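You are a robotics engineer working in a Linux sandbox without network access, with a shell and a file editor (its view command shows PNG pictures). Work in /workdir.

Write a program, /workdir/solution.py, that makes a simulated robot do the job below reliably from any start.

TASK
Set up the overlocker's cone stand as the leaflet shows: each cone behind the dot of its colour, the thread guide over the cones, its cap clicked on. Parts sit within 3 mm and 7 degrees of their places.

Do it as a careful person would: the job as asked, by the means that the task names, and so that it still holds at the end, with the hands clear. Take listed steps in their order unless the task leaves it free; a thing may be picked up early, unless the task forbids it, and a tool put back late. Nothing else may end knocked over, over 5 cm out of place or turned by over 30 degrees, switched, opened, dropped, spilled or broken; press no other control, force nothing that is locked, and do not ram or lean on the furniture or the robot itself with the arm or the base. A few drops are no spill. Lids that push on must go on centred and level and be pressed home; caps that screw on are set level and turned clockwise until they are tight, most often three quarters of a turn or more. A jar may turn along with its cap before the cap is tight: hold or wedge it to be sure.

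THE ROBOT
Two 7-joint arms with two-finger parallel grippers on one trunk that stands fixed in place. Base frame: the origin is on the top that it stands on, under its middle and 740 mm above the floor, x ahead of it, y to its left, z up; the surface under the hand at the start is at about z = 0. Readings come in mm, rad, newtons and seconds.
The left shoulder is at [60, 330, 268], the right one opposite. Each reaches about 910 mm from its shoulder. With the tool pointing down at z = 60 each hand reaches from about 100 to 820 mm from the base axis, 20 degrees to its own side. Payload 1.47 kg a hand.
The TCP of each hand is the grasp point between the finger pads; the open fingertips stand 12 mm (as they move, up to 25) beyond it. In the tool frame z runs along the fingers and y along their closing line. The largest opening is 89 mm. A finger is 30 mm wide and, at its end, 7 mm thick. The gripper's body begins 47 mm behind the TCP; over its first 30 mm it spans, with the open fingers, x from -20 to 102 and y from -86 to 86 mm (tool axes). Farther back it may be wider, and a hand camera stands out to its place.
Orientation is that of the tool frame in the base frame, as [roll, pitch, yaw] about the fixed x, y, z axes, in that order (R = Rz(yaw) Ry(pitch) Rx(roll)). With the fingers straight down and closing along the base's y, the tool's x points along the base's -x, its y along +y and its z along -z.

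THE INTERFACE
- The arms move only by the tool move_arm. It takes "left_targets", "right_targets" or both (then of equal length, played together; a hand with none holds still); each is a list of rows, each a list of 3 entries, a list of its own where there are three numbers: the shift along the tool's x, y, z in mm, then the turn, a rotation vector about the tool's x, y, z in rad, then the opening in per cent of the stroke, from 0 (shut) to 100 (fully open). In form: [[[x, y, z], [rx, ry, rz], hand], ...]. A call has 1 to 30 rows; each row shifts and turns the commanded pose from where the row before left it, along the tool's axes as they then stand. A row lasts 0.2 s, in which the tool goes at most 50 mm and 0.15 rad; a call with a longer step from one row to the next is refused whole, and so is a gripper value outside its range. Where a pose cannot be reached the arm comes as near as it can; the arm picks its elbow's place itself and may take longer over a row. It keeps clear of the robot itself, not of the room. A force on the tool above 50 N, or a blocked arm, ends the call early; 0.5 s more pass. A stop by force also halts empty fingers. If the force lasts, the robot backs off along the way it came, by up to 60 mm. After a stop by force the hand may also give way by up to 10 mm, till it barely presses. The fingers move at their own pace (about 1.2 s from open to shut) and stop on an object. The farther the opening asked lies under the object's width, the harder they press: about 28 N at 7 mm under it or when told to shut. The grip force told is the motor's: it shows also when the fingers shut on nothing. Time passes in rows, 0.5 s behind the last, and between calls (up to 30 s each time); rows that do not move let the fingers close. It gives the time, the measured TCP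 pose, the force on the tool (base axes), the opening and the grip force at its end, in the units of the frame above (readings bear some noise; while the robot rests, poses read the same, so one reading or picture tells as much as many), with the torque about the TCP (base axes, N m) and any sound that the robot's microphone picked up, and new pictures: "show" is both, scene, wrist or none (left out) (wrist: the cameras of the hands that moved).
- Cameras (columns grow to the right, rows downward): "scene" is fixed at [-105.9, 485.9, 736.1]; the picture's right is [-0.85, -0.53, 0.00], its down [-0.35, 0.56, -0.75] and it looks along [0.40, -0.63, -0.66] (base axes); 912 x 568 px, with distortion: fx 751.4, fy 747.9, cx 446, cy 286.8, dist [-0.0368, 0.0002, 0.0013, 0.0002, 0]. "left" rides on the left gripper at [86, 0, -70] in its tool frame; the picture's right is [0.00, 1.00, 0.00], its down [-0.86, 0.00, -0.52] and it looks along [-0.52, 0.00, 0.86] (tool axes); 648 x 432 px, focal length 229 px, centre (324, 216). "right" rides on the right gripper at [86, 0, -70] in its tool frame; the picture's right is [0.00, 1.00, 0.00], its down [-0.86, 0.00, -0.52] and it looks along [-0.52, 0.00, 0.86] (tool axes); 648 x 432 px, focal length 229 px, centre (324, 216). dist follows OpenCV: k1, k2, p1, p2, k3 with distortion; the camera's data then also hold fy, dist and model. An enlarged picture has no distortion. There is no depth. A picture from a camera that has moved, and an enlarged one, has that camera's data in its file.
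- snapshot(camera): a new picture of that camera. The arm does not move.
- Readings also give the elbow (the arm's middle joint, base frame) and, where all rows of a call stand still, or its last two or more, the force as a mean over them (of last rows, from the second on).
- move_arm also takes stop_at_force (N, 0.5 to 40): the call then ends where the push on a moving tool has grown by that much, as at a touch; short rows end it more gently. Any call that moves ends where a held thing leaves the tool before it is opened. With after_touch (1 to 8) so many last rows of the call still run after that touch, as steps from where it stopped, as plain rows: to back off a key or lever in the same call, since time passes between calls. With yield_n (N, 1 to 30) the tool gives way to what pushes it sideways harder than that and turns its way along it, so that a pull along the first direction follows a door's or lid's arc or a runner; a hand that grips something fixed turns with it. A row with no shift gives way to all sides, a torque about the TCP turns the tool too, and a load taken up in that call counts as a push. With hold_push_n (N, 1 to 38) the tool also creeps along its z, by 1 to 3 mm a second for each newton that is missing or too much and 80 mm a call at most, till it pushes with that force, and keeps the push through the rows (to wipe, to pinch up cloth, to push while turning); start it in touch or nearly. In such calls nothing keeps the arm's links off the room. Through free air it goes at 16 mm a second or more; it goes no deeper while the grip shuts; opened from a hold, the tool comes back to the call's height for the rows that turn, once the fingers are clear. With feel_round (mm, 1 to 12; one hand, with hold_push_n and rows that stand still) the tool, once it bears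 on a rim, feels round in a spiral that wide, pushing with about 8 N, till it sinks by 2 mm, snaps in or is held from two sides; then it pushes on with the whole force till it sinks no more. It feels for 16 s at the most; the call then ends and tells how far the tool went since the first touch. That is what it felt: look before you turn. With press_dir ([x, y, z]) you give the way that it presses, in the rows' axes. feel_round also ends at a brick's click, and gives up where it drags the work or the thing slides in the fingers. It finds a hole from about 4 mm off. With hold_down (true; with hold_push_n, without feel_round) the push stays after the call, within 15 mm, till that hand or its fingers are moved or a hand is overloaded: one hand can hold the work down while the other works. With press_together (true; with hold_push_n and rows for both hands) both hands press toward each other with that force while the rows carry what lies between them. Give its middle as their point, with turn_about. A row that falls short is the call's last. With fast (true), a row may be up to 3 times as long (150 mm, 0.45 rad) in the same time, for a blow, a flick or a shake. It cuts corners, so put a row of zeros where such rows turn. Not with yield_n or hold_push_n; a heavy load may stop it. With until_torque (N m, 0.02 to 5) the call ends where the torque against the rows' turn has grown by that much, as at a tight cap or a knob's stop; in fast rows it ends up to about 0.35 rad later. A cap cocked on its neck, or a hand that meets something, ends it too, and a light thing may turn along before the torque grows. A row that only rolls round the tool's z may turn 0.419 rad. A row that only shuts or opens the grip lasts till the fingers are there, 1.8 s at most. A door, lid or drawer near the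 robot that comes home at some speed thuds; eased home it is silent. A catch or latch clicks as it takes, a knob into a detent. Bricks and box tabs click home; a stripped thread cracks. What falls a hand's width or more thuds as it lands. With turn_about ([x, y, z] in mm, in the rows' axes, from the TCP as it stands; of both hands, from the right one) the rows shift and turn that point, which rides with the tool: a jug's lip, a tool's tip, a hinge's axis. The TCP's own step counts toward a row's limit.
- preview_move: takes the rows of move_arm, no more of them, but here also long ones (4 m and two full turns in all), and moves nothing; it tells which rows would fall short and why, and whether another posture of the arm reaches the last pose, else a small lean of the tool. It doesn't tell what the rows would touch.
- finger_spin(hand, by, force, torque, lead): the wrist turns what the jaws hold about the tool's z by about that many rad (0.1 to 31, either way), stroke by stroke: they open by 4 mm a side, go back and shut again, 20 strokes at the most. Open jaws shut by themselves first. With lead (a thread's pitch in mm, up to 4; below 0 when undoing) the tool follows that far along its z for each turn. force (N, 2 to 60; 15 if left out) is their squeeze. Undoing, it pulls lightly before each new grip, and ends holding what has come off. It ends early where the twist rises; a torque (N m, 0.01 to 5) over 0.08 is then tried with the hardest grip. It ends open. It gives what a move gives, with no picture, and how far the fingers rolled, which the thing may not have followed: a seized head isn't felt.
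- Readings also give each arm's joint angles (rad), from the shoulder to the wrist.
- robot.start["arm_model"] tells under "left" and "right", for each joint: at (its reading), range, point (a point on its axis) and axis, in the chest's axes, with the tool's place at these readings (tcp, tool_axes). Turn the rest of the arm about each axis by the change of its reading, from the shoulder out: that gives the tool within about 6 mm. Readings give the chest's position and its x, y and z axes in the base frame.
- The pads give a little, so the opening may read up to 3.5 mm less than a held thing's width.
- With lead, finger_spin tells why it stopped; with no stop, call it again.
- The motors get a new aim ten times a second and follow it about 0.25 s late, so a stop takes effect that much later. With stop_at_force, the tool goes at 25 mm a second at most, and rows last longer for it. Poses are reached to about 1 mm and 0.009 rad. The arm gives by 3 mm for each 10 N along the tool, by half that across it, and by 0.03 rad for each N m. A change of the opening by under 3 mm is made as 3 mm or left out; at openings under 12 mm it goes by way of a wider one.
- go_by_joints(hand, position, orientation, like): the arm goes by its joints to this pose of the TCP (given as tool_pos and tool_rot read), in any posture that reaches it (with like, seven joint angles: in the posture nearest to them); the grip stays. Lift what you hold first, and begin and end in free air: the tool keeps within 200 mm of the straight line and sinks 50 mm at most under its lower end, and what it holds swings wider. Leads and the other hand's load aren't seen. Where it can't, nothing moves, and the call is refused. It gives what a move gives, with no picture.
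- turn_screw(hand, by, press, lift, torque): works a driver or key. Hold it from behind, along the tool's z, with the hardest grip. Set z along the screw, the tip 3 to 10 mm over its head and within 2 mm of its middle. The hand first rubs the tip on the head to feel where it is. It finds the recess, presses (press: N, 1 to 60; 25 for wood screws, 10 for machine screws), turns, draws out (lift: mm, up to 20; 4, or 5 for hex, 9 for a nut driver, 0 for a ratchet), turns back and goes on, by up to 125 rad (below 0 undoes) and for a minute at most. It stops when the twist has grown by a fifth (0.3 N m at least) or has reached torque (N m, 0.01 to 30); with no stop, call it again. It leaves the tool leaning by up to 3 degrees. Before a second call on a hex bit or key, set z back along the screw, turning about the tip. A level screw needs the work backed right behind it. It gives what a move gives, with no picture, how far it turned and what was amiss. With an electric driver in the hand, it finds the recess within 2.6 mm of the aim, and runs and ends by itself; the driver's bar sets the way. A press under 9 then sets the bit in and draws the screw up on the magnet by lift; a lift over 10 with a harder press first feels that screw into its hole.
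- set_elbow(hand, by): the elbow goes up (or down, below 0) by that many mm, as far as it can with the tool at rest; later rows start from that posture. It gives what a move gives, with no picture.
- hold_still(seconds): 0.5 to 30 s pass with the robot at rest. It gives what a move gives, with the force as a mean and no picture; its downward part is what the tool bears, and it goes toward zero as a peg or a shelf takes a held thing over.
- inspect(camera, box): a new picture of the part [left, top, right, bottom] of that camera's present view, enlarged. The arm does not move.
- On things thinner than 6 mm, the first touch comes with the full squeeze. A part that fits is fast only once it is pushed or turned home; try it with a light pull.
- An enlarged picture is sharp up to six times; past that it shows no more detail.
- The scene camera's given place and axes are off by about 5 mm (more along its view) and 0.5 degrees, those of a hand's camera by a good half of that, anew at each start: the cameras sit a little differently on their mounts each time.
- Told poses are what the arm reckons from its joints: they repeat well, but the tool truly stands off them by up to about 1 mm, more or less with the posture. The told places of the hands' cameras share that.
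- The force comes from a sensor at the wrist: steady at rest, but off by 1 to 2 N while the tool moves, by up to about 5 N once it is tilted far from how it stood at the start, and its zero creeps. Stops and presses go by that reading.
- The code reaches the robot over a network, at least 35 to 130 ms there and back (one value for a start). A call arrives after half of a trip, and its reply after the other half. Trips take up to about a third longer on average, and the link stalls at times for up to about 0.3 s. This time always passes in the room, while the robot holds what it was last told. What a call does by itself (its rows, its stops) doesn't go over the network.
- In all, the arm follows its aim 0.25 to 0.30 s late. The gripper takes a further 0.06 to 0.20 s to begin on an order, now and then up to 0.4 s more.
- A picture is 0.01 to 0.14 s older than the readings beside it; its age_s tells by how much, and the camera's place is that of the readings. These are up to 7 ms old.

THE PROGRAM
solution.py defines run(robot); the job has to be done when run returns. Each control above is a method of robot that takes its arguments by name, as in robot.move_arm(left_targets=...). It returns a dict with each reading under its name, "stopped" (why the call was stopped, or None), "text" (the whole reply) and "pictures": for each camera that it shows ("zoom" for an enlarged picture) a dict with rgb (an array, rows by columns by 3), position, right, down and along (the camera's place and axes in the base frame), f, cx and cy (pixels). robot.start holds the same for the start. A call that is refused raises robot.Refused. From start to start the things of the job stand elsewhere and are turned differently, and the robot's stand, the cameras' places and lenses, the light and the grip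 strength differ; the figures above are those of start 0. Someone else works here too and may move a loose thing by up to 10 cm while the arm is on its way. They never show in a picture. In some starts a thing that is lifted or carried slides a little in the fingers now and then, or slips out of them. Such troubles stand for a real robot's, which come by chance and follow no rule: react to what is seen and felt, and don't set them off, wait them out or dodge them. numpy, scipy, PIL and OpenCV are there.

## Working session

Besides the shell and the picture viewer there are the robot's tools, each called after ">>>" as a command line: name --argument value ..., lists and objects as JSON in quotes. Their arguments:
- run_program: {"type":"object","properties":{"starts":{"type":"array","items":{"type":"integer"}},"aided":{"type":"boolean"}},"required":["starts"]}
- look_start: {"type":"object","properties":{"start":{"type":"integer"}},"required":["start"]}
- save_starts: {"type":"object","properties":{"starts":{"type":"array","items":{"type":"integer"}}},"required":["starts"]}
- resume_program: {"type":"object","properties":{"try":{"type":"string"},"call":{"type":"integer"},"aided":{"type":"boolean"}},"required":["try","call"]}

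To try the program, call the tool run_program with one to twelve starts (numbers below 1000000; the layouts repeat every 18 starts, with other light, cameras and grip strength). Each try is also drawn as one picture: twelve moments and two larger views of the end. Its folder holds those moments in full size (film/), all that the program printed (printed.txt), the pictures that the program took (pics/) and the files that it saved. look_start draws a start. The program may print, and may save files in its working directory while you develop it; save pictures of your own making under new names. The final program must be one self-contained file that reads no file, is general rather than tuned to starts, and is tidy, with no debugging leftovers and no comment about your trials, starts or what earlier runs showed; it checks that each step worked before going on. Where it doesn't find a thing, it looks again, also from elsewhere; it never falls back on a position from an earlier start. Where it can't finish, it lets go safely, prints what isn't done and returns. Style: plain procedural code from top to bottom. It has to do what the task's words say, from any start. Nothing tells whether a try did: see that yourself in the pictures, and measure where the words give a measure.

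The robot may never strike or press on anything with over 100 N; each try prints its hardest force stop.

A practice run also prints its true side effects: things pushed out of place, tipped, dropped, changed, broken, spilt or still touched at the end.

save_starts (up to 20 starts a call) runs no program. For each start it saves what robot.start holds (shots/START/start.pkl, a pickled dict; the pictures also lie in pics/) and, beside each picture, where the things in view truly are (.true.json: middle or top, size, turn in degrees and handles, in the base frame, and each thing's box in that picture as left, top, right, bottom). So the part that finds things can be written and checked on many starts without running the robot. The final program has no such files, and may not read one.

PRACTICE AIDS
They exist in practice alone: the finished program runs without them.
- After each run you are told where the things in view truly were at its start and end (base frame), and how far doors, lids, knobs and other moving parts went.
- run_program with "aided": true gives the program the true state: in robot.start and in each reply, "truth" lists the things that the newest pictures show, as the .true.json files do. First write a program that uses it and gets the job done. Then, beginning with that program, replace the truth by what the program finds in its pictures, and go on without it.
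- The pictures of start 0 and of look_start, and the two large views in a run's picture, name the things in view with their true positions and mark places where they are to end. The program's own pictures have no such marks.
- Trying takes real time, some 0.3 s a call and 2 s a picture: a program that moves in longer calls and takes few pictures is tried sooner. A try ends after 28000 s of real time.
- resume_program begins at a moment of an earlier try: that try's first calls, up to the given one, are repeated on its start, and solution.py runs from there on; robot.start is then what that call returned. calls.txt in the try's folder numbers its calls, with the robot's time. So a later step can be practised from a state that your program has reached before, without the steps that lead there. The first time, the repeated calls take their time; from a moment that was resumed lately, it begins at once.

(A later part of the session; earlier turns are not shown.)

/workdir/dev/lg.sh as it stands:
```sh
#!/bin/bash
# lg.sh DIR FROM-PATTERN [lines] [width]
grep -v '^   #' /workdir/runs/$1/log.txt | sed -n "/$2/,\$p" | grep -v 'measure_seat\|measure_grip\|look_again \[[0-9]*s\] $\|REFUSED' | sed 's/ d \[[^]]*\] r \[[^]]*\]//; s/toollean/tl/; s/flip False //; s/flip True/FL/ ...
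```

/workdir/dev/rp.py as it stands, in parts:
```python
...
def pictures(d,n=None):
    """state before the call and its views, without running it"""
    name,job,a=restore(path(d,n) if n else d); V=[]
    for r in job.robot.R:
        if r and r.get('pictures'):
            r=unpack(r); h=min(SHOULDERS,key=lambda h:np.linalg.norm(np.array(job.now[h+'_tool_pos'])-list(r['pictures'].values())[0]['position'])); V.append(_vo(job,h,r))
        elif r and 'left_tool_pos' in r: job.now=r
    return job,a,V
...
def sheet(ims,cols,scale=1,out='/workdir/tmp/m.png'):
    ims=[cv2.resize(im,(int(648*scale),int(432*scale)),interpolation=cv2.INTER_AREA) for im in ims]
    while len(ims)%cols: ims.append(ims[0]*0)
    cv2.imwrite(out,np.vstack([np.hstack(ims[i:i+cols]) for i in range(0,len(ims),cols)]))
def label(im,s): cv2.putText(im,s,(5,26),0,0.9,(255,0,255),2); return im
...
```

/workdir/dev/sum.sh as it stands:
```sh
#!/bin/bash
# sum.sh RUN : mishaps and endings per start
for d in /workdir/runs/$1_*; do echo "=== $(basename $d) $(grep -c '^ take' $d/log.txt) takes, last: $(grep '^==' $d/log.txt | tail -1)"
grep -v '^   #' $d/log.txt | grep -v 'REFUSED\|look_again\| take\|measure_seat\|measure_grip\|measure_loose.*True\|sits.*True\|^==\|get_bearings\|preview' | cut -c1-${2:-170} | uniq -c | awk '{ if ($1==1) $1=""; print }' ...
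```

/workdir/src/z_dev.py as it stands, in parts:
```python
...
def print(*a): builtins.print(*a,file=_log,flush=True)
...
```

```bash
cd /workdir && cat src/e_job.py src/z_dev.py src/z_rec.py
```

```text
# ---------------------------------------------------------------- taking and placing a part

def is_holding(job, hand, kind):
    narrowest = max(2.5, HANDLING[kind].width - 9)
    return job.now[hand + '_gripper_force'] > 1.5 and narrowest < job.now[hand + '_grip_width'] < HANDLING[kind].widest


def let_go(job, hand, opening):
    job.held = None
    set_fingers(job, hand, opening)


def take(job, plan):
    """Looks at the part again and again on the way to it, and lifts it, unless the looks call for another plan."""
    hand, handling = plan.hand, HANDLING[plan.item.kind]
    job.trying = (hand, plan.take.flipped), plan.take.tool
    travel(job, hand, raised(job, plan.take.tool), plan.take.flipped)
    job.opening[hand] = handling.wide
    if not look_again(job, plan):
        return
    item = plan.item
    if not in_reach(job, hand, plan.take.tool):
        job.barred.append(job.trying)
        return
    standoff = fingertips(handling.width) - moved(inverse(plan.grip), CORNERS[item.kind])[:, 2].min()
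    # From close by, a cap that lies can look like one that stands; from high above it does not.
    for height in [standoff + 200] * (item.kind == 'cap' and plan.stops == 0) + [standoff + 50]:
        line(job, hand, shift(z=height) @ plan.take.tool)
        if not measure_loose(job, hand, item):
            raise Mishap('it is not where it was seen')
        fresh = stances(job, hand, item.kind, item.pose, plan.grip, item, plan.take.tool).get(plan.take.flipped)
        if not fresh or fresh.cost > plan.take.cost + 15:
            job.barred.append(job.trying)
            rise(job, hand)
            return
    plan.take, tool = fresh, fresh.tool
    line(job, hand, tool @ shift(z=-standoff - 12))
    if fresh.opening != handling.wide:
        set_fingers(job, hand, fresh.opening)
    # The fingers feel for the ground beside a thing that lies on it.
    lying = 0.9 < lean(item.pose) < 2.3
    line(job, hand, shift(z=-2 * lying) @ tool, step=3 if lying else 5, touch=4 if lying else 6)
    if tool_pose(job, hand)[2, 3] > tool[2, 3] + 3:
        raise Mishap('the fingers met something on the way down')
    set_fingers(job, hand, handling.squeeze if plan.put else max(0, handling.squeeze - 3))
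    job.now = job.robot.hold_still(seconds=1.2)
    if not is_holding(job, hand, item.kind):
        raise Mishap('the fingers did not close on it as they should')
    forget(job, item)
    job.held, job.tries = plan, 0
    if line(job, hand, shift(z=28) @ job.aim[hand], step=5, touch=12):
        job.held = None
        raise Mishap('it does not come free')
    rise(job, hand, hang_of(plan.grip))


def drag_out(job, item):
    """Draws a felt that leaves the fingers no room into the open. Returns False if there is no way to."""
    forget(job, item)
    take_stock(job)
    plan = plan_drag(job, item)
    job.things.append(item)
    if plan is None:
        return False
    hand, tool = plan.hand, plan.take.tool
    job.trying, job.opening[hand] = ((hand, plan.take.flipped), tool), 40
    travel(job, hand, raised(job, tool), plan.take.flipped)
    line(job, hand, shift(z=100) @ tool)
    seen = middle(item)
    if measure_loose(job, hand, item) and np.linalg.norm(middle(item) - seen) < 6:
        tool = shift(*middle(item) - seen) @ tool
        set_fingers(job, hand, 0)
        line(job, hand, shift(z=15) @ tool)
        line(job, hand, shift(z=-10) @ tool, step=2, touch=3)
        line(job, hand, shift(*plan.way) @ job.aim[hand], step=3, touch=12)
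        item.pose = shift(*plan.way) @ item.pose
        line(job, hand, shift(z=90) @ job.aim[hand])
        set_fingers(job, hand, 40)
        measure_loose(job, hand, item)
    rise(job, hand)
    return True


def carry(job, plan, pose):
    """Brings the held part over a pose. Returns the stance there."""
    take_stock(job)
    put = stances(job, plan.hand, plan.item.kind, pose, plan.grip).get(plan.take.flipped)
    if put is None:
        raise Mishap('the hand has no room there')
    job.trying = (plan.hand, put.flipped), put.tool
    travel(job, plan.hand, raised(job, put.tool, hang_of(plan.grip)), put.flipped)
    return put


def set_down(job, plan, pose):
    """Lowers the held part till it rests at this pose, and lets it go."""
    hand, kind = plan.hand, plan.item.kind
    put = carry(job, plan, pose)
    pose = pose @ turn(z=put.spin)
    line(job, hand, shift(z=50) @ pose @ plan.grip)
    measure_grip(job, plan)
    if is_at_home(job, thing(kind, pose)) and kind != 'guide':
        ease_in(job, hand, kind, pose, plan.grip)
    else:
        line(job, hand, shift(z=35) @ pose @ plan.grip)
        line(job, hand, shift(z=-3) @ pose @ plan.grip, step=3, touch=3)
    let_go(job, hand, put.opening)
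    job.things.append(thing(kind, pose, plan.item.colour, DOUBTFUL))
    take_stock(job)
    rise(job, hand)


def put_back(job, plan):
    """Sets the held part down where it came from, or else on a clear piece of the mat."""
    kind, pose = plan.item.kind, plan.item.pose
    rise(job, plan.hand, hang_of(plan.grip))
    take_stock(job)
    if job.tries > 3 or plan.take.flipped not in stances(job, plan.hand, kind, pose, plan.grip):
        rests = rests_in(kind, plan.grip) + [np.eye(4)]
        pose = next(clear_places(job, plan, rests, job.aim[plan.hand]), [pose])[0]
    set_down(job, plan, pose)


def ease_in(job, hand, kind, seat, grip):
    """Lowers the held part into its seat by feel. Returns whether it went all the way."""
    handling = HANDLING[kind]
    mouth, bottom = handling.depth, handling.short

    def height():
        return (inverse(seat) @ tool_pose(job, hand) @ inverse(grip))[2, 3]

    def lower(to, step):
        way = seat[:3, 2] * (to - (inverse(seat) @ job.aim[hand] @ inverse(grip))[2, 3])
        return line(job, hand, shift(*way) @ job.aim[hand], step, touch=5)

    line(job, hand, seat @ shift(z=mouth + 7) @ grip)
    if lower(mouth - 12, 1.5) and height() > mouth - 6:
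        press(job, hand, seat, 9, feel_round=4)
        if height() > mouth - 4:
            return False
    for _ in range(4):
        if height() < bottom + 10 or not lower(bottom + 6, 5):
            if not lower(bottom if bottom else -6, 2):
                return True
        if height() < bottom + 3:
            return True
        press(job, hand, seat, 10, seconds=0.8, yield_n=2)
    return height() < bottom + 3


def click_on(job, hand, seat):
    """Presses the held cap till it snaps. Returns whether it did."""
    for force in (16, 26):
        if 'snap' not in job.heard:
            press(job, hand, seat, force, seconds=1.6)
    return 'snap' in job.heard


def true_up(job, plan, slot, spin):
    """Centres a held cone, which has play on its holder, now that it shows right beside the plate."""
    for _ in range(2):
        measure_grip(job, plan)
        measure_seat(job, plan, slot)
        goal = job.seat @ spin @ plan.grip
        if apart(goal, tool_pose(job, plan.hand)) < 0.9:
            return
        line(job, plan.hand, shift(z=5) @ goal, step=3, touch=6)
        line(job, plan.hand, shift(z=-4) @ goal, step=1.5, touch=4)


def count_in(job, placed, slot):
    forget(job, placed)
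    job.built.append(placed)
    job.fitted[placed.kind, slot] = placed
    if placed.kind == 'cone' or all((placed.kind, other) in job.fitted for other in range(len(SLOTS))):
        for item in like_things(job):
            forget(job, item)
    take_stock(job)


def put_in(job, plan, slot):
    """Carries the held part to its seat, fits it, lets go, and looks whether it sits there."""
    hand, kind = plan.hand, plan.item.kind
    handling = HANDLING[kind]
    put = carry(job, plan, job.seat @ shift(z=handling.short))
    spin = turn(z=put.spin)
    # The guide's arm would hide the mast from the camera, so that look is from one side.
    aside = 35 if kind == 'guide' else 0
    job.heard = ''
    for attempt in range(2):
        for gap in handling.gaps:
            line(job, hand, job.seat @ spin @ shift(0, aside, handling.depth + gap) @ plan.grip)
            measure_grip(job, plan, attempt + job.tries > 0)
            measure_seat(job, plan, slot)
        if aside or plan.grip[2, 2] > -0.98:
            line(job, hand, job.seat @ spin @ shift(z=handling.depth + 25) @ plan.grip)
        is_in = ease_in(job, hand, kind, job.seat @ spin, plan.grip)
        if kind == 'cap':
            is_in = 'snap' in job.heard or is_in and click_on(job, hand, job.seat)
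        if is_in:
            break
        line(job, hand, shift(z=handling.depth + 15) @ job.aim[hand])
    else:
        raise Mishap('it does not go into its seat')
    if kind == 'cone':
        true_up(job, plan, slot, spin)
    let_go(job, hand, put.opening)
    placed = thing(kind, job.seat, plan.item.colour)
    top = job.seat[2, 3] + max(handling.height, handling.depth)
    line(job, hand, shift(z=top + 65 - job.aim[hand][2, 3]) @ job.aim[hand])
    if not sits(job, hand, placed) and kind != 'cap':
        raise Mishap('it does not sit in its place')
    count_in(job, placed, slot)
    rise(job, hand)


def recover(job):
    """Gets the hands clear after a mishap.

    A part that is still held is kept for another try or two and then put back; one that got away
    is looked for.
    """
    kind, plan = job.wanted[0], job.held
    job.aim = {hand: tool_pose(job, hand) for hand in SHOULDERS}
    if plan and not is_holding(job, plan.hand, kind):
        job.held = job.trying = None
    if job.trying:
        job.barred.append(job.trying)
        job.trying = None
    if job.held:
        job.tries += 1
        rise(job, plan.hand, hang_of(plan.grip))
        if job.tries >= 3:
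            put_back(job, plan)
        return
    for hand in job.at_work:
        let_go(job, hand, max(job.opening[hand], HANDLING[kind].narrow))
        rise(job, hand)
    look_around(job, min(job.at_work))


def is_threaded(job, item):
    """Whether a felt has fallen onto a pin; the pin would come up with it."""
    return item.kind == 'felt' and any(apart(pin.pose, item.pose) < 8 for pin in job.built if pin.kind == 'pin')


def advance(job, slot):
    """Takes the wanted part one stage nearer to its seat. Returns False if there is no way to."""
    items = like_things(job)
    for item in items:
        is_there = np.linalg.norm(item.pose[:3, 3] - job.seat[:3, 3]) < (12 if item.kind == 'guide' else 4)
        if is_there and lean(item.pose) < 0.15 and item.score > 0.48 and item.kind != 'cap':
            count_in(job, item, slot)
            return True
    if not job.held:
        take_stock(job)
        items = [item for item in items if not is_threaded(job, item)]
        fallen = [item for item in items if lean(item.pose) > 0.9 or item.pose[2, 3] > 25]
        in_the_way = [item for item in fallen if apart(shift(*middle(item)), job.seat) < 60]
        urgent = [item for item in fallen if not is_doubtful(job, item)]
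        plan = plan_part(job, in_the_way or urgent, job.seat) or plan_part(job, in_the_way or items, job.seat)
        if plan is None:
            return any(drag_out(job, item) for item in in_the_way or items if item.kind == 'felt')
        take(job, plan)
    if job.held and job.held.put:
        put_in(job, job.held, slot)
    elif job.held:
        set_down(job, job.held, job.held.stop)
    return True


def fit_part(job, kind, slot):
    """Gets one part into its place, trying afresh after each mishap. Returns whether it is there."""
    job.wanted = kind, job.dots[slot] if kind == 'cone' else None
    job.seat, job.barred, job.trying = seat_of(job, kind, slot), [], None
    surveys, troubled = 0, False
    for _ in range(30):
        try:
            if troubled:
                recover(job)
            troubled = False
            if not advance(job, slot):
                surveys += 1
                if surveys > 4:
                    break
                for item in like_things(job):
                    forget(job, item)
                    job.refuted.append(item)
                job.refuted = job.refuted * (surveys != 3)
                survey(job, surveys)
        except (Mishap, job.robot.Refused) as mishap:
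            print(f'{kind} {slot + 1}: {mishap}')
            troubled = True
        if (kind, slot) in job.fitted:
            return True
    return False


def stand_clear(job):
    """Puts back what is still held and takes the hands out of the way."""
    for _ in range(3):
        try:
            job.aim = {hand: tool_pose(job, hand) for hand in SHOULDERS}
            if job.held:
                job.tries += 2
                put_back(job, job.held)
            for hand in job.at_work:
                set_fingers(job, hand, max(job.opening[hand], 30))
                rise(job, hand)
                park(job, hand)
            return
        except (Mishap, job.robot.Refused) as mishap:
            print(f'standing clear: {mishap}')


# Each row is filled from the end that is farther from where its parts lie, so that nothing is carried over it.
STEPS = ([(kind, slot) for kind, order in (('pin', 1), ('felt', -1), ('holder', -1), ('cone', 1)) for slot in range(4)[::order]]
         + [(kind, 0) for kind in ('thick mast', 'thin mast', 'guide', 'cap')])


def run(robot):
    job = SimpleNamespace(robot=robot, now=robot.start, heard='', at_work=set(SHOULDERS), held=None, tries=0,
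                          things=[], built=[], fitted={}, refuted=[], clutter=np.zeros((0, 3)), tallest=180.0,
                          wanted=None, seat=None, wall=None, lenses={}, whites={}, opening={hand: STROKE for hand in SHOULDERS},
                          mounts={hand: np.eye(4) for hand in SHOULDERS})
    job.aim = {hand: tool_pose(job, hand) for hand in SHOULDERS}
    to_do = list(STEPS)
    try:
        get_bearings(job)
        while to_do and fit_part(job, *to_do[0]):
            to_do.pop(0)
    except (Mishap, robot.Refused) as mishap:
        print(mishap)
    stand_clear(job)
    if to_do:
        print('Not done:', ', '.join(f'{kind} {slot + 1}' for kind, slot in to_do))
    else:
        print('The cone stand is set up.')


# ---- dev wrapper
import builtins,traceback,time
_log=open('log.txt','w')
np.set_printoptions(precision=1,suppress=True,linewidth=200)
def print(*a): builtins.print(*a,file=_log,flush=True)
_KNOWN=('time','text','pictures','truth','arm_model','stopped','head pan, tilt')
class _Spy:
    def __init__(s,r): s.r=r; s.n=0; s.start=r.start; s.Refused=r.Refused
    def __getattr__(s,name):
        def f(**k):
            s.n+=1; h=k.get('hand') or k.get('camera') or ('left' if 'left_targets' in k else 'right')
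            try: r=getattr(s.r,name)(**k)
            except s.r.Refused as e: _REP.append(None); print('#%d REFUSED'%s.n,name,str(e)[:200],np.array(k.get('position',0))); raise
            _REP.append(_pack(r))
            if name=='preview_move':
                if 'every row' not in r['text']: print('#%d preview'%s.n,r['text'][:250])
            elif name not in('snapshot','inspect','hold_still'):
                ex={a:b for a,b in r.items() if not a.startswith(('left_','right_','chest','right joints','left joints','stopped in')) and a not in _KNOWN}
                opt={a:b for a,b in k.items() if a in('stop_at_force','hold_push_n','feel_round','yield_n')}
                print('   #%d %.0fs %s %s'%(s.n,r['time'],h[0],'J' if name=='go_by_joints' else 'm'),np.array(r[h+'_tool_pos']),'F',np.array(r[h+'_contact_force']),'w',r[h+'_grip_width'],r[h+'_gripper_force'],list(opt.values()) or '',np.array(r[h+'_joint angles']) if name=='go_by_joints' else '',(r['stopped'] or '')[:90].replace('the force on the tool changed by as much as was asked','touch'),ex or '')
            return r
        return f
_run,_take,_fit,_carry=run,take,fit_part,carry
def take(job,plan):
    print(' take',_d(plan.item),plan.hand,'cost %.0f'%plan.cost,'flip',plan.take.flipped,'put' if plan.put else 'stop %s L%.1f'%(plan.stop[:3,3],lean(plan.stop)),'toollean %.2f pitch %.2f'%(np.pi-lean(plan.take.tool),np.arctan2(-plan.grip[0,2],-plan.grip[2,2])))
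    return _take(job,plan)
_DROPS=set(); _drag=drag_out
def drag_out(job,item): print(' DRAG',_d(item)); r=_drag(job,item); print(' dragged',r); return r
def carry(job,plan,pose):
    key=(plan.item.kind,sum(k==plan.item.kind for k,_ in job.fitted))
    for mode in ('way','seat'):
      if key+(mode,) in _DROPS and plan.put:
        _DROPS.discard(key+(mode,)); hand=plan.hand; goal=raised(job,plan.put.tool,hang_of(plan.grip))
        if mode=='way':
            k=_RNG.integers(-1,4)
            try:
                if k>=0: swing(job,hand,arc(hand,job.aim[hand],goal,plan.take.flipped,5)[k],plan.take.flipped)
            except Mishap: pass
            d=unit((goal[:3,3]-job.aim[hand][:3,3])*[1,1,0])*_RNG.uniform(20,90)*(k>=0)+[*_RNG.normal(0,4,2),5]; st=45
        else:
            _carry(job,plan,pose); line(job,hand,shift(*_RNG.normal(0,9,2),-15)@job.aim[hand]); d=[*_RNG.normal(0,2,2),0]; st=.7
        job.held=None; job.opening[hand]=HANDLING[key[0]].wide
        try: line(job,hand,shift(*d)@job.aim[hand]@turn(0,*_RNG.normal(0,.05,2)),step=st)
        except Mishap: pass
        job.held=plan; print('INJECTED DROP',key,mode,job.aim[hand][:3,3]); raise Mishap('it slipped out of the fingers')
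    return _carry(job,plan,pose)
_adv=advance; _TP=[0]; LIMIT=450
def advance(job,slot):
    if job.now['time']-_TP[0]>LIMIT: raise RuntimeError('DEV TIME LIMIT')
    return _adv(job,slot)
def fit_part(job,kind,slot):
    _TP[0]=job.now['time']
    print('==',kind,slot,'real %.0f cpu %.0f'%(time.time()-_T0,time.process_time())); return _fit(job,kind,slot)
def run(robot):
    global _RNG
    _RNG=np.random.default_rng(int(robot.start['pictures']['left']['rgb'].sum()))
    if INJECT: _DROPS.update(INJECT(_RNG))
    try: _run(_Spy(robot))
    except Exception: print('CRASH',traceback.format_exc())
INJECT=None


# ---- dev recording
import pickle,time,copy
_REP=[]; _N=[0]; _T0=time.time()
def _pack(r):
    r=dict(r)
    if r.get('pictures'): r['pictures']={k:dict(p,rgb=cv2.imencode('.png',p['rgb'],[cv2.IMWRITE_PNG_COMPRESSION,1])[1]) for k,p in r['pictures'].items()}
    return r
def _state(job):
    s=SimpleNamespace(**{k:v for k,v in vars(job).items() if k not in('robot','skins','lenses','now')})
    s.now={k:v for k,v in job.now.items() if k!='pictures'}
    s.lenses={h:SimpleNamespace(f=v.f,centre=v.centre,on_tool=v.on_tool,rgb=np.zeros((432,648,0))) for h,v in job.lenses.items()}
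    return s
def _d(it): return '%s%s(%.0f,%.0f,%.0f)%s s%.2f'%(it.kind,'/'+it.colour[0] if it.colour else '',*middle(it),' L%.2f'%lean(it.pose) if lean(it.pose)>.06 else '',it.score)
def _rv(T): return (Rotation.from_matrix(T[:3,:3]).as_rotvec()*100).round(1)
def _recorded(name):
    f=globals()[name]
    def g(job,*a):
        _N[0]+=1; n=_N[0]; before=pickle.dumps((_state(job),a)); _REP.clear(); old=list(job.things); t0=time.process_time()
        g0=a[0].grip if name=='measure_grip' else None; s0=job.seat; p0=a[1].pose if name in('measure_loose','sits') else None
        out=None
        try: out=f(job,*a); return out
        finally:
            pickle.dump(dict(name=name,before=before,replies=list(_REP),start=_pack(job.robot.start) if name=='get_bearings' else None),open('v%03d_%s.pkl'%(n,name),'wb'))
            if name=='measure_grip': d=inverse(g0)@a[0].grip; m='d %s r %s s%.2f'%(d[:3,3],_rv(d),_S[0])
            elif name=='measure_seat': d=inverse(s0)@seat_of(job,a[0].item.kind,a[1]); m='d %s r %s s%s'%(d[:3,3],_rv(d),['%.2f'%s for s in _S[::-1][:2]])
            elif p0 is not None: d=inverse(p0)@a[1].pose; m='%s d %s r %s %s'%(_d(a[1]),d[:3,3],_rv(d),out)
            else: m=' '.join(['-'+_d(i) for i in old if not any(i is j for j in job.things)]+['+'+_d(i) for i in job.things if not any(i is j for j in old)])
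            if name in('measure_loose','sits','measure_grip','look_around','survey'):
                T=[t for r in _REP if r for t in (r.get('truth') or [])]; w=job.wanted
                T={tuple(t['centre']):t for t in T if _NAME[w[0]] in t['name'] and (not w[1] or w[1] in t['name'])}
                it=a[1] if p0 is not None else thing(w[0],tool_pose(job,a[0].hand)@inverse(a[0].grip)) if name=='measure_grip' else None
                if it and T:
                    c=moved(it.pose,(CORNERS[it.kind].min(axis=0)+CORNERS[it.kind].max(axis=0))/2); t=min(T.values(),key=lambda t:np.linalg.norm(c-t['centre']))
                    m+=' ERR %s tilt %.0f/%s'%(c-t['centre'],np.degrees(lean(it.pose)),t['tilt'])
                    if name=='sits': m+=' TRUE %s'%(list(map(int,t['centre'])),)
                elif T: m+=' TRUE '+' '.join('%s/%s'%(tuple(map(int,k)),t['tilt']) for k,t in T.items() if not any(b.kind==w[0] and np.linalg.norm(middle(b)[:2]-k[:2])<8 for b in job.built))
            if name=='get_bearings': m+=' BUILT '+' '.join(_d(i) for i in job.built)+' %s %s'%(getattr(job,'dots',''),{h:M[:3,3] for h,M in job.mounts.items()})
            print('  v%03d %s [%.0fs] %s'%(n,name,time.process_time()-t0,m)); _S.clear()
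    globals()[name]=g
_NAME={'pin':'spool pin','felt':'felt','holder':'holder','cone':'overlock cone','thick mast':'thick','thin mast':'thin','guide':'guide','cap':'cap'}
_S=[]; _fit0=fit
def fit(*a,**k):
    s=_fit0(*a,**k); _S.append(s); return s
for _n in 'get_bearings survey look_around look_again measure_loose measure_grip measure_seat sits'.split(): _recorded(_n)
```

```bash
cd /workdir && dev/sum.sh 031 170 22
```

```text
=== 031_start127 6 takes, last: == pin 2 real 641 cpu 106
 INJECTED DROP ('pin', 0) way [180. 28.5 314.6]
 pin 1: it slipped out of the fingers
 v004 look_around [8s] TRUE (182, 173, 59)/0 (182, 121, 59)/0 (183, 72, 59)/4 (-110, 27, 4)/90 (-363, -289, -736)/90
 v011 measure_loose [0s] pin(177,25,58) s0.28 d [ 4.3 -15.7 -0.1] r [-0.9 0.9 -0. ] False ERR [ -4.7 -95.8 -0.5] tilt 1/0
 pin 2: it is not where it was seen
 v012 look_around [11s] TRUE (182, 173, 59)/0 (182, 121, 59)/0 (-363, -289, -736)/90
 v019 measure_loose [0s] pin(167,79,59) s0.22 d [ 2.9 -5.5 -0. ] r [ 0.4 0.1 -0. ] False ERR [-15. -93.6 -0.4] tilt 0/0
 pin 3: it is not where it was seen
 v020 look_around [1s] TRUE (182, 173, 59)/0 (-363, -289, -736)/90
 v021 survey [23s] +felt(11,-531,5) s0.48 +pin(184,174,59) s0.42 +pin(627,-244,6) L1.52 s0.35 TRUE (182, 173, 59)/0 (-363, -289, -736)/90
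 v022 survey [14s] +pin(-85,15,17) L1.85 s0.58 TRUE (182, 173, 59)/0 (-363, -289, -736)/90
 v023 survey [12s] +pin(182,173,59) s0.49 TRUE (182, 173, 59)/0 (-363, -289, -736)/90
 v024 survey [18s] +pin(184,174,59) s0.43 +pin(352,-157,35) L1.57 s0.36 TRUE (182, 173, 59)/0 (-363, -289, -736)/90
 v026 measure_loose [2s] pin(349,-139,20) L1.41 s0.35 d [23.2 3.3 19. ] r [ 0.7 -16.6 8.7] False ERR [142.3 99. -42.6] tilt 81/0
 pin 3: it is not where it was seen
 v027 look_around [7s] TRUE (182, 173, 59)/0 (-363, -289, -736)/90
 Not done: pin 3, pin 4, felt 4, felt 3, felt 2, felt 1, thick mast 1, thin mast 1, guide 1, cap 1
=== 031_start128 21 takes, last: == thin mast 0 real 1511 cpu 267
 INJECTED DROP ('pin', 0) way [ 255.1 -156.3 315.1]
 pin 1: it slipped out of the fingers
 v004 look_around [10s] +pin(272,-185,34) L1.55 s0.38 TRUE (232, 323, 59)/0 (232, 271, 59)/0 (232, 219, 59)/0 (277, -184, 35)/90
 v006 measure_loose [4s] pin(279,-184,34) L1.55 s0.32 d [-1.5 -8.1 1.2] r [-2.2 0.4 0. ] False ERR [ 2.2 -0.4 -0.6] tilt 89/90
 pin 1: it is not where it was seen
 v007 look_around [1s] +pin(229,179,59) s0.30 TRUE (232, 323, 59)/0 (232, 271, 59)/0 (232, 219, 59)/0 (277, -184, 35)/90
 v009 measure_loose [0s] pin(254,-164,63) s0.23 d [-5.9 1.4 -0. ] r [-0. -0.1 0. ] False ERR [-23. 19.5 27.6] tilt 0/90
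 pin 1: it is not where it was seen
 v010 look_around [9s] TRUE (232, 323, 59)/0 (232, 271, 59)/0 (232, 219, 59)/0 (277, -184, 35)/90
 v013 survey [14s] +pin(232,219,59) s0.41 +pin(232,271,58) s0.33 +pin(261,106,24) L1.82 s0.36 +pin(676,34,8) L1.65 s0.31 TRUE (232, 323, 59)/0 (232, 271, 59)/0 (232, 219
 pin 1: the right arm cannot go there
 v014 look_around [11s] +pin(237,317,58) s0.37 +pin(277,-184,35) L1.56 s0.37 +pin(678,2,16) L1.31 s0.34 TRUE (232, 323, 59)/0 (232, 271, 59)/0 (232, 219, 59)/0 (277, -18
 pin 2: the right arm cannot go there
 v020 look_around [8s] TRUE (232, 323, 59)/0 (232, 271, 59)/0 (232, 219, 59)/0
 v031 survey [9s] +pin(675,35,8) L1.50 s0.30 TRUE (232, 271, 59)/0
 v032 survey [13s] TRUE (232, 271, 59)/0
 v033 survey [2s] +pin(232,273,58) s0.48 TRUE (232, 271, 59)/0
 INJECTED DROP ('felt', 1) way [263.1 -43.2 259.3]
 felt 3: it slipped out of the fingers
 v046 look_around [9s] +felt(262,-125,36) s0.61 TRUE (263, -125, 36)/0 (72, -427, 5)/0 (260, -462, 14)/0
 DRAG felt(262,-125,36) s0.61
 dragged True
=== 031_start130 5 takes, last: == pin 3 real 575 cpu 88
 INJECTED DROP ('pin', 1) way [234.6 74. 314.7]
 pin 2: it slipped out of the fingers
 v009 look_around [14s] +pin(-19,307,4) L1.57 s0.31 TRUE (232, 173, 59)/0 (232, 121, 59)/0 (-127, -27, -646)/99 (-166, 19, -736)/90
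 v016 measure_loose [0s] pin(250,69,58) s0.21 d [-9.7 -1.1 -0. ] r [0.2 0.1 0. ] False ERR [ 17.8 -103.9 -0.5] tilt 0/0
 pin 3: it is not where it was seen
 v017 look_around [5s] TRUE (232, 173, 59)/0 (-166, 19, -736)/90
 v023 survey [15s] +pin(689,-200,12) L1.75 s0.30 TRUE (-166, 19, -736)/90
 v024 survey [12s] TRUE (-166, 19, -736)/90
 v025 survey [6s] +pin(699,310,4) L1.57 s0.54 TRUE (-166, 19, -736)/90
 v026 survey [13s] TRUE (-166, 19, -736)/90
 Not done: pin 4, felt 4, felt 3, felt 2, felt 1, thick mast 1, thin mast 1, guide 1, cap 1
=== 031_start132 19 takes, last: == cap 0 real 1223 cpu 180
 INJECTED DROP ('pin', 0) way [262.6 24.6 314.9]
 pin 1: it slipped out of the fingers
 v004 look_around [9s] +pin(251,-9,36) L1.55 s0.48 TRUE (232, 373, 59)/0 (232, 321, 59)/0 (232, 269, 59)/0 (252, -9, 35)/90
 INJECTED DROP ('felt', 1) way [ 274. -423.5 259.1]
 felt 3: it slipped out of the fingers
 v032 look_around [13s] +felt(272,-425,16) L0.07 s0.51 TRUE (111, -203, 5)/0 (240, -303, 14)/0 (272, -425, 14)/0
 INJECTED DROP ('felt', 2) seat [254.7 -31.6 239.1]
 felt 2: it slipped out of the fingers
 v042 look_around [10s] +felt(235,1,42) L0.25 s0.51 TRUE (111, -203, 5)/0 (236, 1, 42)/166
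 INJECTED DROP ('guide', 0) way [355.2 1.2 356.1]
 guide 1: it slipped out of the fingers
 v074 look_around [22s] +guide(355,-1,14) s0.56
 The cone stand is set up.
=== 031_start134 4 takes, last: == pin 3 real 587 cpu 90
 INJECTED DROP ('pin', 3) way [251.3 100.4 313.2]
 pin 4: it slipped out of the fingers
 v019 look_around [17s] +pin(308,92,13) L1.57 s0.41 TRUE (308, 92, 13)/90
 v020 survey [19s] +felt(17,-567,5) s0.52 +pin(309,94,13) L1.58 s0.46 TRUE (308, 92, 13)/90
 v021 survey [11s] +pin(307,90,15) L1.61 s0.32 TRUE (308, 92, 13)/90
 v022 survey [15s] +pin(309,90,14) L1.55 s0.46 TRUE (308, 92, 13)/90
 v023 survey [9s] +pin(310,94,15) L1.62 s0.53 TRUE (308, 92, 13)/90
 Not done: pin 4, felt 4, felt 3, felt 2, felt 1, thick mast 1, thin mast 1, guide 1, cap 1
=== 031_start136 17 takes, last: == thin mast 0 real 1063 cpu 139
 INJECTED DROP ('pin', 1) way [258.1 -63.9 314.1]
 pin 2: it slipped out of the fingers
 v009 look_around [9s] +pin(-15,-308,7) L1.52 s0.36 TRUE (232, 173, 59)/0 (232, 121, 59)/0 (247, -38, 31)/68
 v016 measure_loose [0s] pin(250,69,59) s0.23 d [ 9.9 2.6 -0. ] r [-0.2 0.1 0. ] False ERR [ 18.3 -104.2 -0.3] tilt 0/0
 pin 3: it is not where it was seen
 v017 look_around [6s] +pin(248,-37,33) L1.37 s0.37 TRUE (232, 173, 59)/0 (247, -38, 31)/68
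 INJECTED DROP ('felt', 0) seat [258.6 -93.5 238.2]
 felt 4: it slipped out of the fingers
 v030 look_around [8s] +felt(283,-131,37) s0.52 TRUE (205, -431, 14)/0 (283, -130, 36)/180 (89, -500, 5)/0 (336, -640, 12)/15
 INJECTED DROP ('felt', 1) way [ 279.8 -180.7 258.2]
 felt 3: it slipped out of the fingers
 v041 look_around [11s] TRUE (205, -431, 14)/0 (89, -500, 5)/0 (314, -213, 54)/0
 v052 survey [12s] +felt(314,-214,54) s0.55 TRUE (314, -213, 54)/0
 INJECTED DROP ('thin mast', 0) way [ 343.7 -284. 359.2]
 thin mast 1: it slipped out of the fingers
 v067 look_around [5s] +cone/y(422,45,60) s0.61 +thin mast(317,-199,198) s0.30
 v069 measure_loose [0s] thin mast(311,-203,198) s0.27 d [-6. -4.6 -0.1] r [-0. -0. 12.5] False
 thin mast 1: it is not where it was seen
 v070 look_around [15s]
 v072 measure_loose [0s] thin mast(362,-346,52) s0.25 d [-7.9 -0.5 -0. ] r [-0.3 -0.3 -7.1] False
 thin mast 1: it is not where it was seen
 v073 look_around [11s]
=== 031_start139 6 takes, last: == pin 3 real 723 cpu 119
 INJECTED DROP ('pin', 0) way [ 281. -252.9 314. ]
 pin 1: it slipped out of the fingers
 v004 look_around [8s] +pin(630,-556,4) L1.57 s0.32 TRUE (232, 173, 59)/0 (232, 121, 59)/0 (232, 69, 59)/0 (274, -293, 35)/90
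 v011 measure_loose [0s] pin(235,-1,59) s0.25 d [-7. 6.9 -0. ] r [-0.4 0. 0. ] False ERR [ 3. -122. -0.1] tilt 0/0
 pin 2: it is not where it was seen
 v012 look_around [7s] +pin(251,-331,45) L1.85 s0.38 TRUE (232, 173, 59)/0 (232, 121, 59)/0 (274, -293, 35)/90
 v019 measure_loose [0s] pin(251,67,59) s0.13 d [-11.2 -0.9 -0. ] r [0. 0.1 0. ] False ERR [ 19.1 -106.1 -0.1] tilt 0/0
 pin 3: it is not where it was seen
 v020 look_around [6s] +pin(295,-295,13) L1.57 s0.38 TRUE (232, 173, 59)/0 (274, -293, 35)/90
 v026 survey [10s] TRUE (274, -293, 35)/90
 v027 survey [13s] TRUE (274, -293, 35)/90
 v028 survey [7s] +pin(672,91,5) L1.55 s0.32 TRUE (274, -293, 35)/90
 v029 survey [14s] TRUE (274, -293, 35)/90
 Not done: pin 4, felt 4, felt 3, felt 2, felt 1, thick mast 1, thin mast 1, guide 1, cap 1
=== 031_start141 16 takes, last: == felt 0 real 1150 cpu 179
 INJECTED DROP ('pin', 0) way [225.4 68.4 314.4]
 pin 1: it slipped out of the fingers
 v004 look_around [4s] TRUE (232, 223, 59)/0 (232, 171, 59)/0 (232, 119, 59)/0 (163, 72, 9)/96
 v011 measure_loose [0s] pin(231,67,58) s0.24 d [-3. -7.4 -0. ] r [-0.4 0.1 0. ] False ERR [68. -5.8 49.3] tilt 0/96
 pin 2: it is not where it was seen
 v012 look_around [1s] TRUE (232, 223, 59)/0 (232, 171, 59)/0 (163, 73, 9)/96
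 v024 sits [0s] pin(257,-187,63) s0.10 d [ 0.1 0.5 -0. ] r [-0.2 0.3 -0. ] False ERR [-54.2 4.4 33.8] tilt 0/71 TRUE [311, -191, 29]
 pin 2: it does not sit in its place
 v025 look_around [13s] +pin(311,-189,29) L1.22 s0.50 TRUE (232, 223, 59)/0 (232, 171, 59)/0 (311, -191, 29)/71
 INJECTED DROP ('felt', 0) way [ 272.7 -529.7 258.5]
 felt 4: it slipped out of the fingers
 v043 look_around [9s] +felt(275,-547,14) s0.49 TRUE (240, -365, 14)/0 (275, -548, 14)/0 (38, -473, 5)/0 (332, -453, 14)/0
 felt 2: the fingers did not close on it as they should
 v056 look_around [14s] -felt(239,-364,14) s0.66 +felt(270,-431,14) s0.49 TRUE (270, -432, 14)/0 (38, -473, 5)/0
 INJECTED DROP ('felt', 2) seat [ 265.3 -189.5 238.5]
 felt 2: it slipped out of the fingers
 v059 look_around [17s] +felt(307,-204,28) L0.61 s0.54 +felt(-26,42,22) L0.81 s0.34 TRUE (307, -206, 28)/146 (38, -473, 5)/0
 DRAG felt(307,-204,28) L0.61 s0.54
 v066 measure_loose [3s] felt(327,-208,30) L0.77 s0.33 d [-5.5 -3. 0.1] r [ -4.8 -137.4 -1.8] False ERR [-3.5 -0.3 -5.6] tilt 44/90
 dragged True
 DRAG felt(-26,42,22) L0.81 s0.34
 dragged False
```

```bash
cd /workdir && dev/lg.sh 031_start127 '== pin 0' 60 230; cat dev/rp.py; cat dev/t4.py
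```

```text
== pin 0 real 376 cpu 84
 take pin(182,17,59) s0.54 right cost 20 FL put tl 0.00 pitch -0.00
 v003 loose [0s] pin(182,18,59) s0.73 True ERR [-0.3 0.6 0.1] tilt 0/0
INJECTED DROP ('pin', 0) way [180. 28.5 314.6]
pin 1: it slipped out of the fingers
 v004 look_around [8s] TRUE (182, 173, 59)/0 (182, 121, 59)/0 (183, 72, 59)/4 (-110, 27, 4)/90 (-363, -289, -736)/90
 take pin(182,70,58) s0.49 right cost 20 FL put tl 0.01 pitch -0.00
 v005 look_again [0s] +pin(182,10,58) s0.41
 v006 loose [0s] pin(183,76,58) s0.68 True ERR [ 0.5 4.2 -0.7] tilt 1/4
 v009 sits [0s] pin(207,-313,63) s0.64 True ERR [0.4 0.8 0. ] tilt 0/0 TRUE [207, -314, 63]
== pin 1 real 550 cpu 94
 take pin(182,10,58) s0.41 right cost 22 FL put tl 0.00 pitch -0.00
 v010 look_again [0s] +pin(170,74,59) s0.31
 v011 loose [0s] pin(177,25,58) s0.28 False ERR [ -4.7 -95.8 -0.5] tilt 1/0
pin 2: it is not where it was seen
 v012 look_around [11s] TRUE (182, 173, 59)/0 (182, 121, 59)/0 (-363, -289, -736)/90
 take pin(183,122,58) s0.41 right cost 36 FL put tl 0.01 pitch -0.00
 v014 loose [0s] pin(182,123,58) s0.69 True ERR [ 0. 1.8 -0.9] tilt 0/0
 v017 sits [0s] pin(207,-237,63) s0.61 True ERR [ 0.5 1.3 -0. ] tilt 0/0 TRUE [207, -238, 63]
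== pin 2 real 641 cpu 106
 take pin(170,74,59) s0.31 right cost 42 FL put tl 0.00 pitch -0.00
 v018 look_again [7s] +pin(8,-88,9) L1.47 s0.45
 v019 loose [0s] pin(167,79,59) s0.22 False ERR [-15. -93.6 -0.4] tilt 0/0
pin 3: it is not where it was seen
 v020 look_around [1s] TRUE (182, 173, 59)/0 (-363, -289, -736)/90
 v021 survey [23s] +felt(11,-531,5) s0.48 +pin(184,174,59) s0.42 +pin(627,-244,6) L1.52 s0.35 TRUE (182, 173, 59)/0 (-363, -289, -736)/90
 v022 survey [14s] +pin(-85,15,17) L1.85 s0.58 TRUE (182, 173, 59)/0 (-363, -289, -736)/90
 v023 survey [12s] +pin(182,173,59) s0.49 TRUE (182, 173, 59)/0 (-363, -289, -736)/90
 v024 survey [18s] +pin(184,174,59) s0.43 +pin(352,-157,35) L1.57 s0.36 TRUE (182, 173, 59)/0 (-363, -289, -736)/90
 take pin(352,-157,35) L1.57 s0.36 left cost 105 stop [282. -18.7 12.6] L1.6 tl 0.27 pitch -1.30
 v026 loose [2s] pin(349,-139,20) L1.41 s0.35 False ERR [142.3 99. -42.6] tilt 81/0
pin 3: it is not where it was seen
 v027 look_around [7s] TRUE (182, 173, 59)/0 (-363, -289, -736)/90
Not done: pin 3, pin 4, felt 4, felt 3, felt 2, felt 1, thick mast 1, thin mast 1, guide 1, cap 1
"""replay harness: job,args,views=replay('runs/021_start48',29)"""
import pickle,glob,os,sys,time,numpy as np,cv2
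from types import SimpleNamespace as NS
np.set_printoptions(precision=1,suppress=True,linewidth=200)
for _f in 'a_parts b_motion c1_fit c2_find c3_look d_plan e_job'.split(): exec(compile(open(f'/workdir/src/{_f}.py').read(),_f,'exec'),globals())
class Ref(Exception): pass
def unpack(r):
    if r and r.get('pictures'): r=dict(r,pictures={k:dict(p,rgb=cv2.imdecode(p['rgb'],1)) for k,p in r['pictures'].items()})
    return r
class Fake:
    Refused=Ref
    def __init__(s,R,start): s.R=list(R); s.start=unpack(start)
    def __getattr__(s,name):
        def f(**k):
            r=s.R.pop(0)
            if r is None: raise Ref()
            return unpack(r)
        return f
VIEWS=[]; _vo=view_of
def view_of(*a): v=_vo(*a); VIEWS.append(v); return v
def path(d,n): return glob.glob(f'/workdir/runs/{d}/v{n:03d}_*.pkl')[0]
def restore(f):
    r=pickle.load(open(f,'rb')); job,a=pickle.loads(r['before']); job.robot=Fake(r['replies'],r['start']); VIEWS.clear()
    if not hasattr(job,'whites'): job.whites={}
    for i in job.built:
        if i.kind=='block': i.kind='low block'
    if job.built: take_stock(job)
    return r['name'],job,a
def replay(d,n=None):
    name,job,a=restore(path(d,n) if n else d); out=globals()[name](job,*a); return job,a,list(VIEWS),out
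def pictures(d,n=None):
    """state before the call and its views, without running it"""
    name,job,a=restore(path(d,n) if n else d); V=[]
    for r in job.robot.R:
        if r and r.get('pictures'):
            r=unpack(r); h=min(SHOULDERS,key=lambda h:np.linalg.norm(np.array(job.now[h+'_tool_pos'])-list(r['pictures'].values())[0]['position'])); V.append(_vo(job,h,r))
        elif r and 'left_tool_pos' in r: job.now=r
    return job,a,V
def draw(view,items,others=[],img=None,col=(0,255,255)):
    img=view.rgb[...,::-1].copy() if img is None else img
    for it in items:
        p,_=outline(view,it,[o for o in others if o is not it])
        for u in project(view,p)[0]: cv2.circle(img,tuple(int(round(x*16)) for x in u),14,col,-1,cv2.LINE_AA,4)
    return img
def sheet(ims,cols,scale=1,out='/workdir/tmp/m.png'):
    ims=[cv2.resize(im,(int(648*scale),int(432*scale)),interpolation=cv2.INTER_AREA) for im in ims]
    while len(ims)%cols: ims.append(ims[0]*0)
    cv2.imwrite(out,np.vstack([np.hstack(ims[i:i+cols]) for i in range(0,len(ims),cols)]))
def label(im,s): cv2.putText(im,s,(5,26),0,0.9,(255,0,255),2); return im
def ds(it): return '%s%s(%.0f,%.0f,%.0f)%s s%.2f'%(it.kind,'/'+it.colour[0] if it.colour else '',*middle(it),' L%.2f'%lean(it.pose) if lean(it.pose)>.06 else '',it.score)
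def rv(T): return (Rotation.from_matrix(T[:3,:3]).as_rotvec()*100).round(1)
_restore0=restore
def restore(f):
    name,job,a=_restore0(f); m='/workdir/tmp/mounts_%s.pkl'%f.split('/')[-2]
    if name!='get_bearings' and os.path.exists(m): job.mounts=pickle.load(open(m,'rb'))
    return name,job,a
_restore1=restore
def restore(f):
    name,job,a=_restore1(f)
    if name!='get_bearings' and not getattr(job,'wall',None): job.wall=job.plate.pose[0,3]+481; job.mat.pose=job.plate.pose@shift(75,0,0); job.mat.pose[2,3]=0
    return name,job,a
"""t4.py RUN:n,n : replay and overlay"""
exec(open('/workdir/dev/rp.py').read())
ims=[]
for arg in sys.argv[1:]:
    d,ns=arg.split(':')
    for n in map(int,ns.split(',')):
        t=time.time(); job,a,V,out=replay(d,n); im=(255*(V[0].rgb[...,::-1]/255.)**0.6).astype(np.uint8).copy(); it=a[1]
        print(d,n,ds(it),out,'%.1fs'%(time.time()-t))
        ims.append(label(draw(V[0],[it],[it]+beside(job,it),im),d[-3:]+' %d s%.2f L%.2f'%(n,it.score,lean(it.pose))))
sheet(ims,4,0.7)
```

```bash
cd /workdir && dev/lg.sh 031_start128 'INJECTED DROP (.felt., 1' 70 200 | tail -45; echo; dev/lg.sh 031_start136 '== thin' 40 200
```

```text
 DRAG felt(262,-125,36) s0.61
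 v052 loose [0s] felt(261,-124,36) s0.66 True ERR [-1.7 0.7 -0.2] tilt 0/0
 v053 loose [0s] felt(283,-123,36) s0.64 True ERR [-0.8 -0.2 -0.2] tilt 1/0
 dragged True
 take felt(283,-123,36) s0.64 left cost 100 stop [ 297.1 -347.2 8.7] L0.0 tl 0.31 pitch 0.30
 v055 loose [2s] felt(283,-122,36) s0.59 True ERR [-1.2 0.7 -0.2] tilt 1/0
 take felt(297,-347,14) s0.45 right cost 22 FL put tl 0.00 pitch -0.00
 v058 loose [0s] felt(298,-348,14) s0.65 True ERR [-0.2 0. -0.2] tilt 0/0
 v061 sits [0s] felt(257,-88,36) s0.69 True ERR [-0.3 0.1 -0.3] tilt 0/0 TRUE [257, -88, 36]
== felt 0 real 1269 cpu 235
 take felt(72,-425,5) s0.41 right cost 95 FL stop [ 229.7 -379.6 8.7] L0.0 tl 0.81 pitch 0.80
 v063 loose [0s] felt(72,-427,5) s0.63 True ERR [0.1 0.3 0.2] tilt 0/0
 take felt(230,-380,14) s0.45 right cost 6 FL put tl 0.00 pitch -0.00
 v066 loose [0s] felt(231,-380,14) s0.65 True ERR [ 0.7 -0.1 -0.2] tilt 0/0
INJECTED DROP ('felt', 3) seat [ 251.5 -144.7 239.3]
felt 1: it slipped out of the fingers
 v067 look_around [6s] +felt(220,-130,36) s0.54 TRUE (220, -129, 36)/180
 DRAG felt(220,-130,36) s0.54
 v068 loose [0s] felt(221,-129,36) s0.68 True ERR [ 0.8 0.2 -0.2] tilt 0/180
 v069 loose [3s] felt(202,-116,29) L0.79 s0.31 False ERR [ 5.4 -3.8 5.3] tilt 45/124
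 dragged True
 v070 survey [9s] +felt(202,-110,29) L0.78 s0.33 TRUE (197, -112, 24)/124
 DRAG felt(202,-110,29) L0.78 s0.33
 v071 loose [0s] felt(197,-112,24) L0.97 s0.65 True ERR [0. 0.3 0.5] tilt 56/124
 dragged True
 take felt(197,-112,24) L0.97 s0.65 right cost 78 FL stop [ 263.4 -379.6 8.7] L0.0 tl 0.08 pitch 1.05
 v073 loose [0s] felt(196,-112,25) L0.98 s0.64 True ERR [-0.6 0. 0.5] tilt 56/124
 take felt(263,-380,14) s0.45 right cost 6 FL put tl 0.00 pitch -0.00
 v076 loose [0s] felt(264,-380,14) s0.61 True ERR [ 0.3 0.2 -0.3] tilt 0/180
 v079 sits [0s] felt(258,-164,35) s0.73 True ERR [ 0.7 0.4 -0.7] tilt 0/180 TRUE [257, -164, 36]
== thick mast 0 real 1475 cpu 266
 take thick mast(405,112,77) s0.49 left cost 8 put tl 0.01 pitch -0.00
 v081 loose [0s] thick mast(406,116,77) s0.73 True
 v086 sits [0s] thick mast(307,-49,85) s0.77 True
== thin mast 0 real 1511 cpu 267
 take thin mast(355,-204,52) s0.41 left cost 21 put tl 0.01 pitch -0.00
 v088 loose [0s] thin mast(357,-204,52) s0.70 True
INJECTED DROP ('thin mast', 0) way [296.8 -21.6 358.9]
thin mast 1: it slipped out of the fingers
 v089 look_around [19s] 
 v090 survey [17s] 
 v091 survey [17s] 
 v092 survey [16s] 
 v093 survey [16s] 
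Not done: thin mast 1, guide 1, cap 1

== thin mast 0 real 1063 cpu 139
 take thin mast(356,-354,52) s0.41 right cost 9 put tl 0.01 pitch -0.00
 v066 loose [0s] thin mast(357,-355,52) s0.71 True
INJECTED DROP ('thin mast', 0) way [ 343.7 -284. 359.2]
thin mast 1: it slipped out of the fingers
 v067 look_around [5s] +cone/y(422,45,60) s0.61 +thin mast(317,-199,198) s0.30
 take thin mast(317,-199,198) s0.30 right cost 32 put tl 0.01 pitch -0.00
 v068 look_again [0s] +thin mast(354,-346,52) s0.31
 v069 loose [0s] thin mast(311,-203,198) s0.27 False
thin mast 1: it is not where it was seen
 v070 look_around [15s] 
 take thin mast(354,-346,52) s0.31 right cost 29 put tl 0.01 pitch -0.00
 v072 loose [0s] thin mast(362,-346,52) s0.25 False
thin mast 1: it is not where it was seen
 v073 look_around [11s] 
 v074 survey [17s] 
 v075 survey [16s] 
 v076 survey [17s] 
 v077 survey [18s] 
Not done: thin mast 1, guide 1, cap 1
```

```bash
cd /workdir && ls runs/031_start128 | grep -v '^v' ; ls runs/031_start128/film; ls runs | tail -12; python3 - <<'E'
import cv2,glob,numpy as np
ims=[]
for s in (128,136,141,139):
    f=sorted(glob.glob(f'/workdir/runs/031_start{s}/film/*'))
    print(f[-3:])
E
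```

```text
calls.txt
film
film.png
log.txt
pics
printed.txt
solution.py
00_0s.png
01_43s.png
02_112s.png
03_151s.png
04_232s.png
05_338s.png
06_473s.png
07_676s.png
08_927s.png
09_1084s.png
10_1267s.png
11_1441s.png
030_start115
030_start117
030_start120
030_start125
031_start127
031_start128
031_start130
031_start132
031_start134
031_start136
031_start139
031_start141
['/workdir/runs/031_start128/film/09_1084s.png', '/workdir/runs/031_start128/film/10_1267s.png', '/workdir/runs/031_start128/film/11_1441s.png']
['/workdir/runs/031_start136/film/09_690s.png', '/workdir/runs/031_start136/film/10_898s.png', '/workdir/runs/031_start136/film/11_992s.png']
['/workdir/runs/031_start141/film/09_699s.png', '/workdir/runs/031_start141/film/10_911s.png', '/workdir/runs/031_start141/film/11_979s.png']
['/workdir/runs/031_start139/film/09_358s.png', '/workdir/runs/031_start139/film/10_452s.png', '/workdir/runs/031_start139/film/11_506s.png']
```

```bash
cd /workdir && python3 - <<'E'
import cv2,glob,numpy as np
ims=[cv2.imread(sorted(glob.glob(f'/workdir/runs/031_start{s}/film/*'))[-1]) for s in (128,136,141,139)]
print([i.shape for i in ims])
cv2.imwrite('tmp/m.png',np.vstack([np.hstack(ims[:2]),np.hstack(ims[2:])]))
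E
```

```text
[(400, 640, 3), (400, 640, 3), (400, 640, 3), (400, 640, 3)]
```

View /workdir/tmp/m.png

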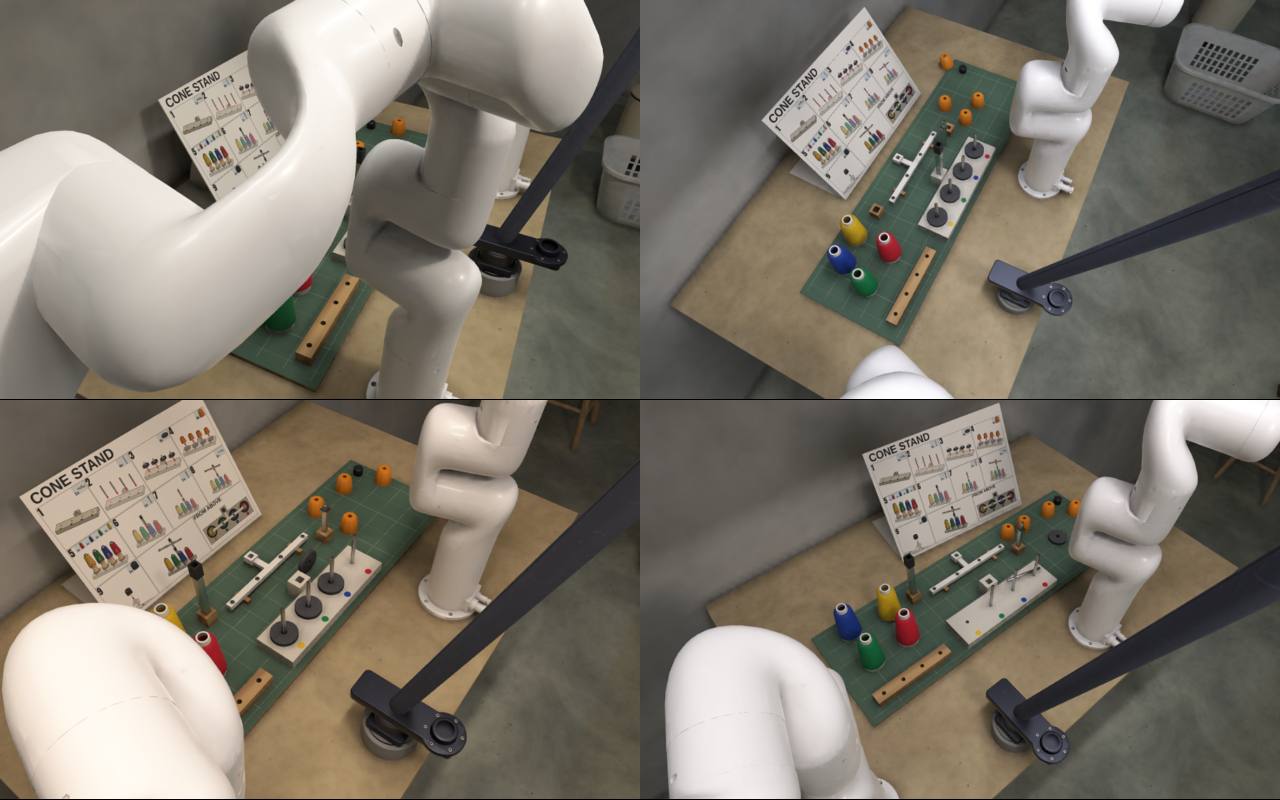

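```bash
cd /workdir && export OMP_NUM_THREADS=1 OPENBLAS_NUM_THREADS=1 && python3 - <<'E'
exec(open('dev/rp.py').read())
ims=[]
for d,n in (('031_start136',67),('031_start128',89)):
    job,a,V=pictures(d,n); print(len(V))
    for i in (0,1,2,3,6,7): ims.append(label(V[i].rgb[...,::-1].copy(),'%s %d'%(d[-3:],i)))
sheet(ims,3,0.85)
E
```

```text
9
9
```

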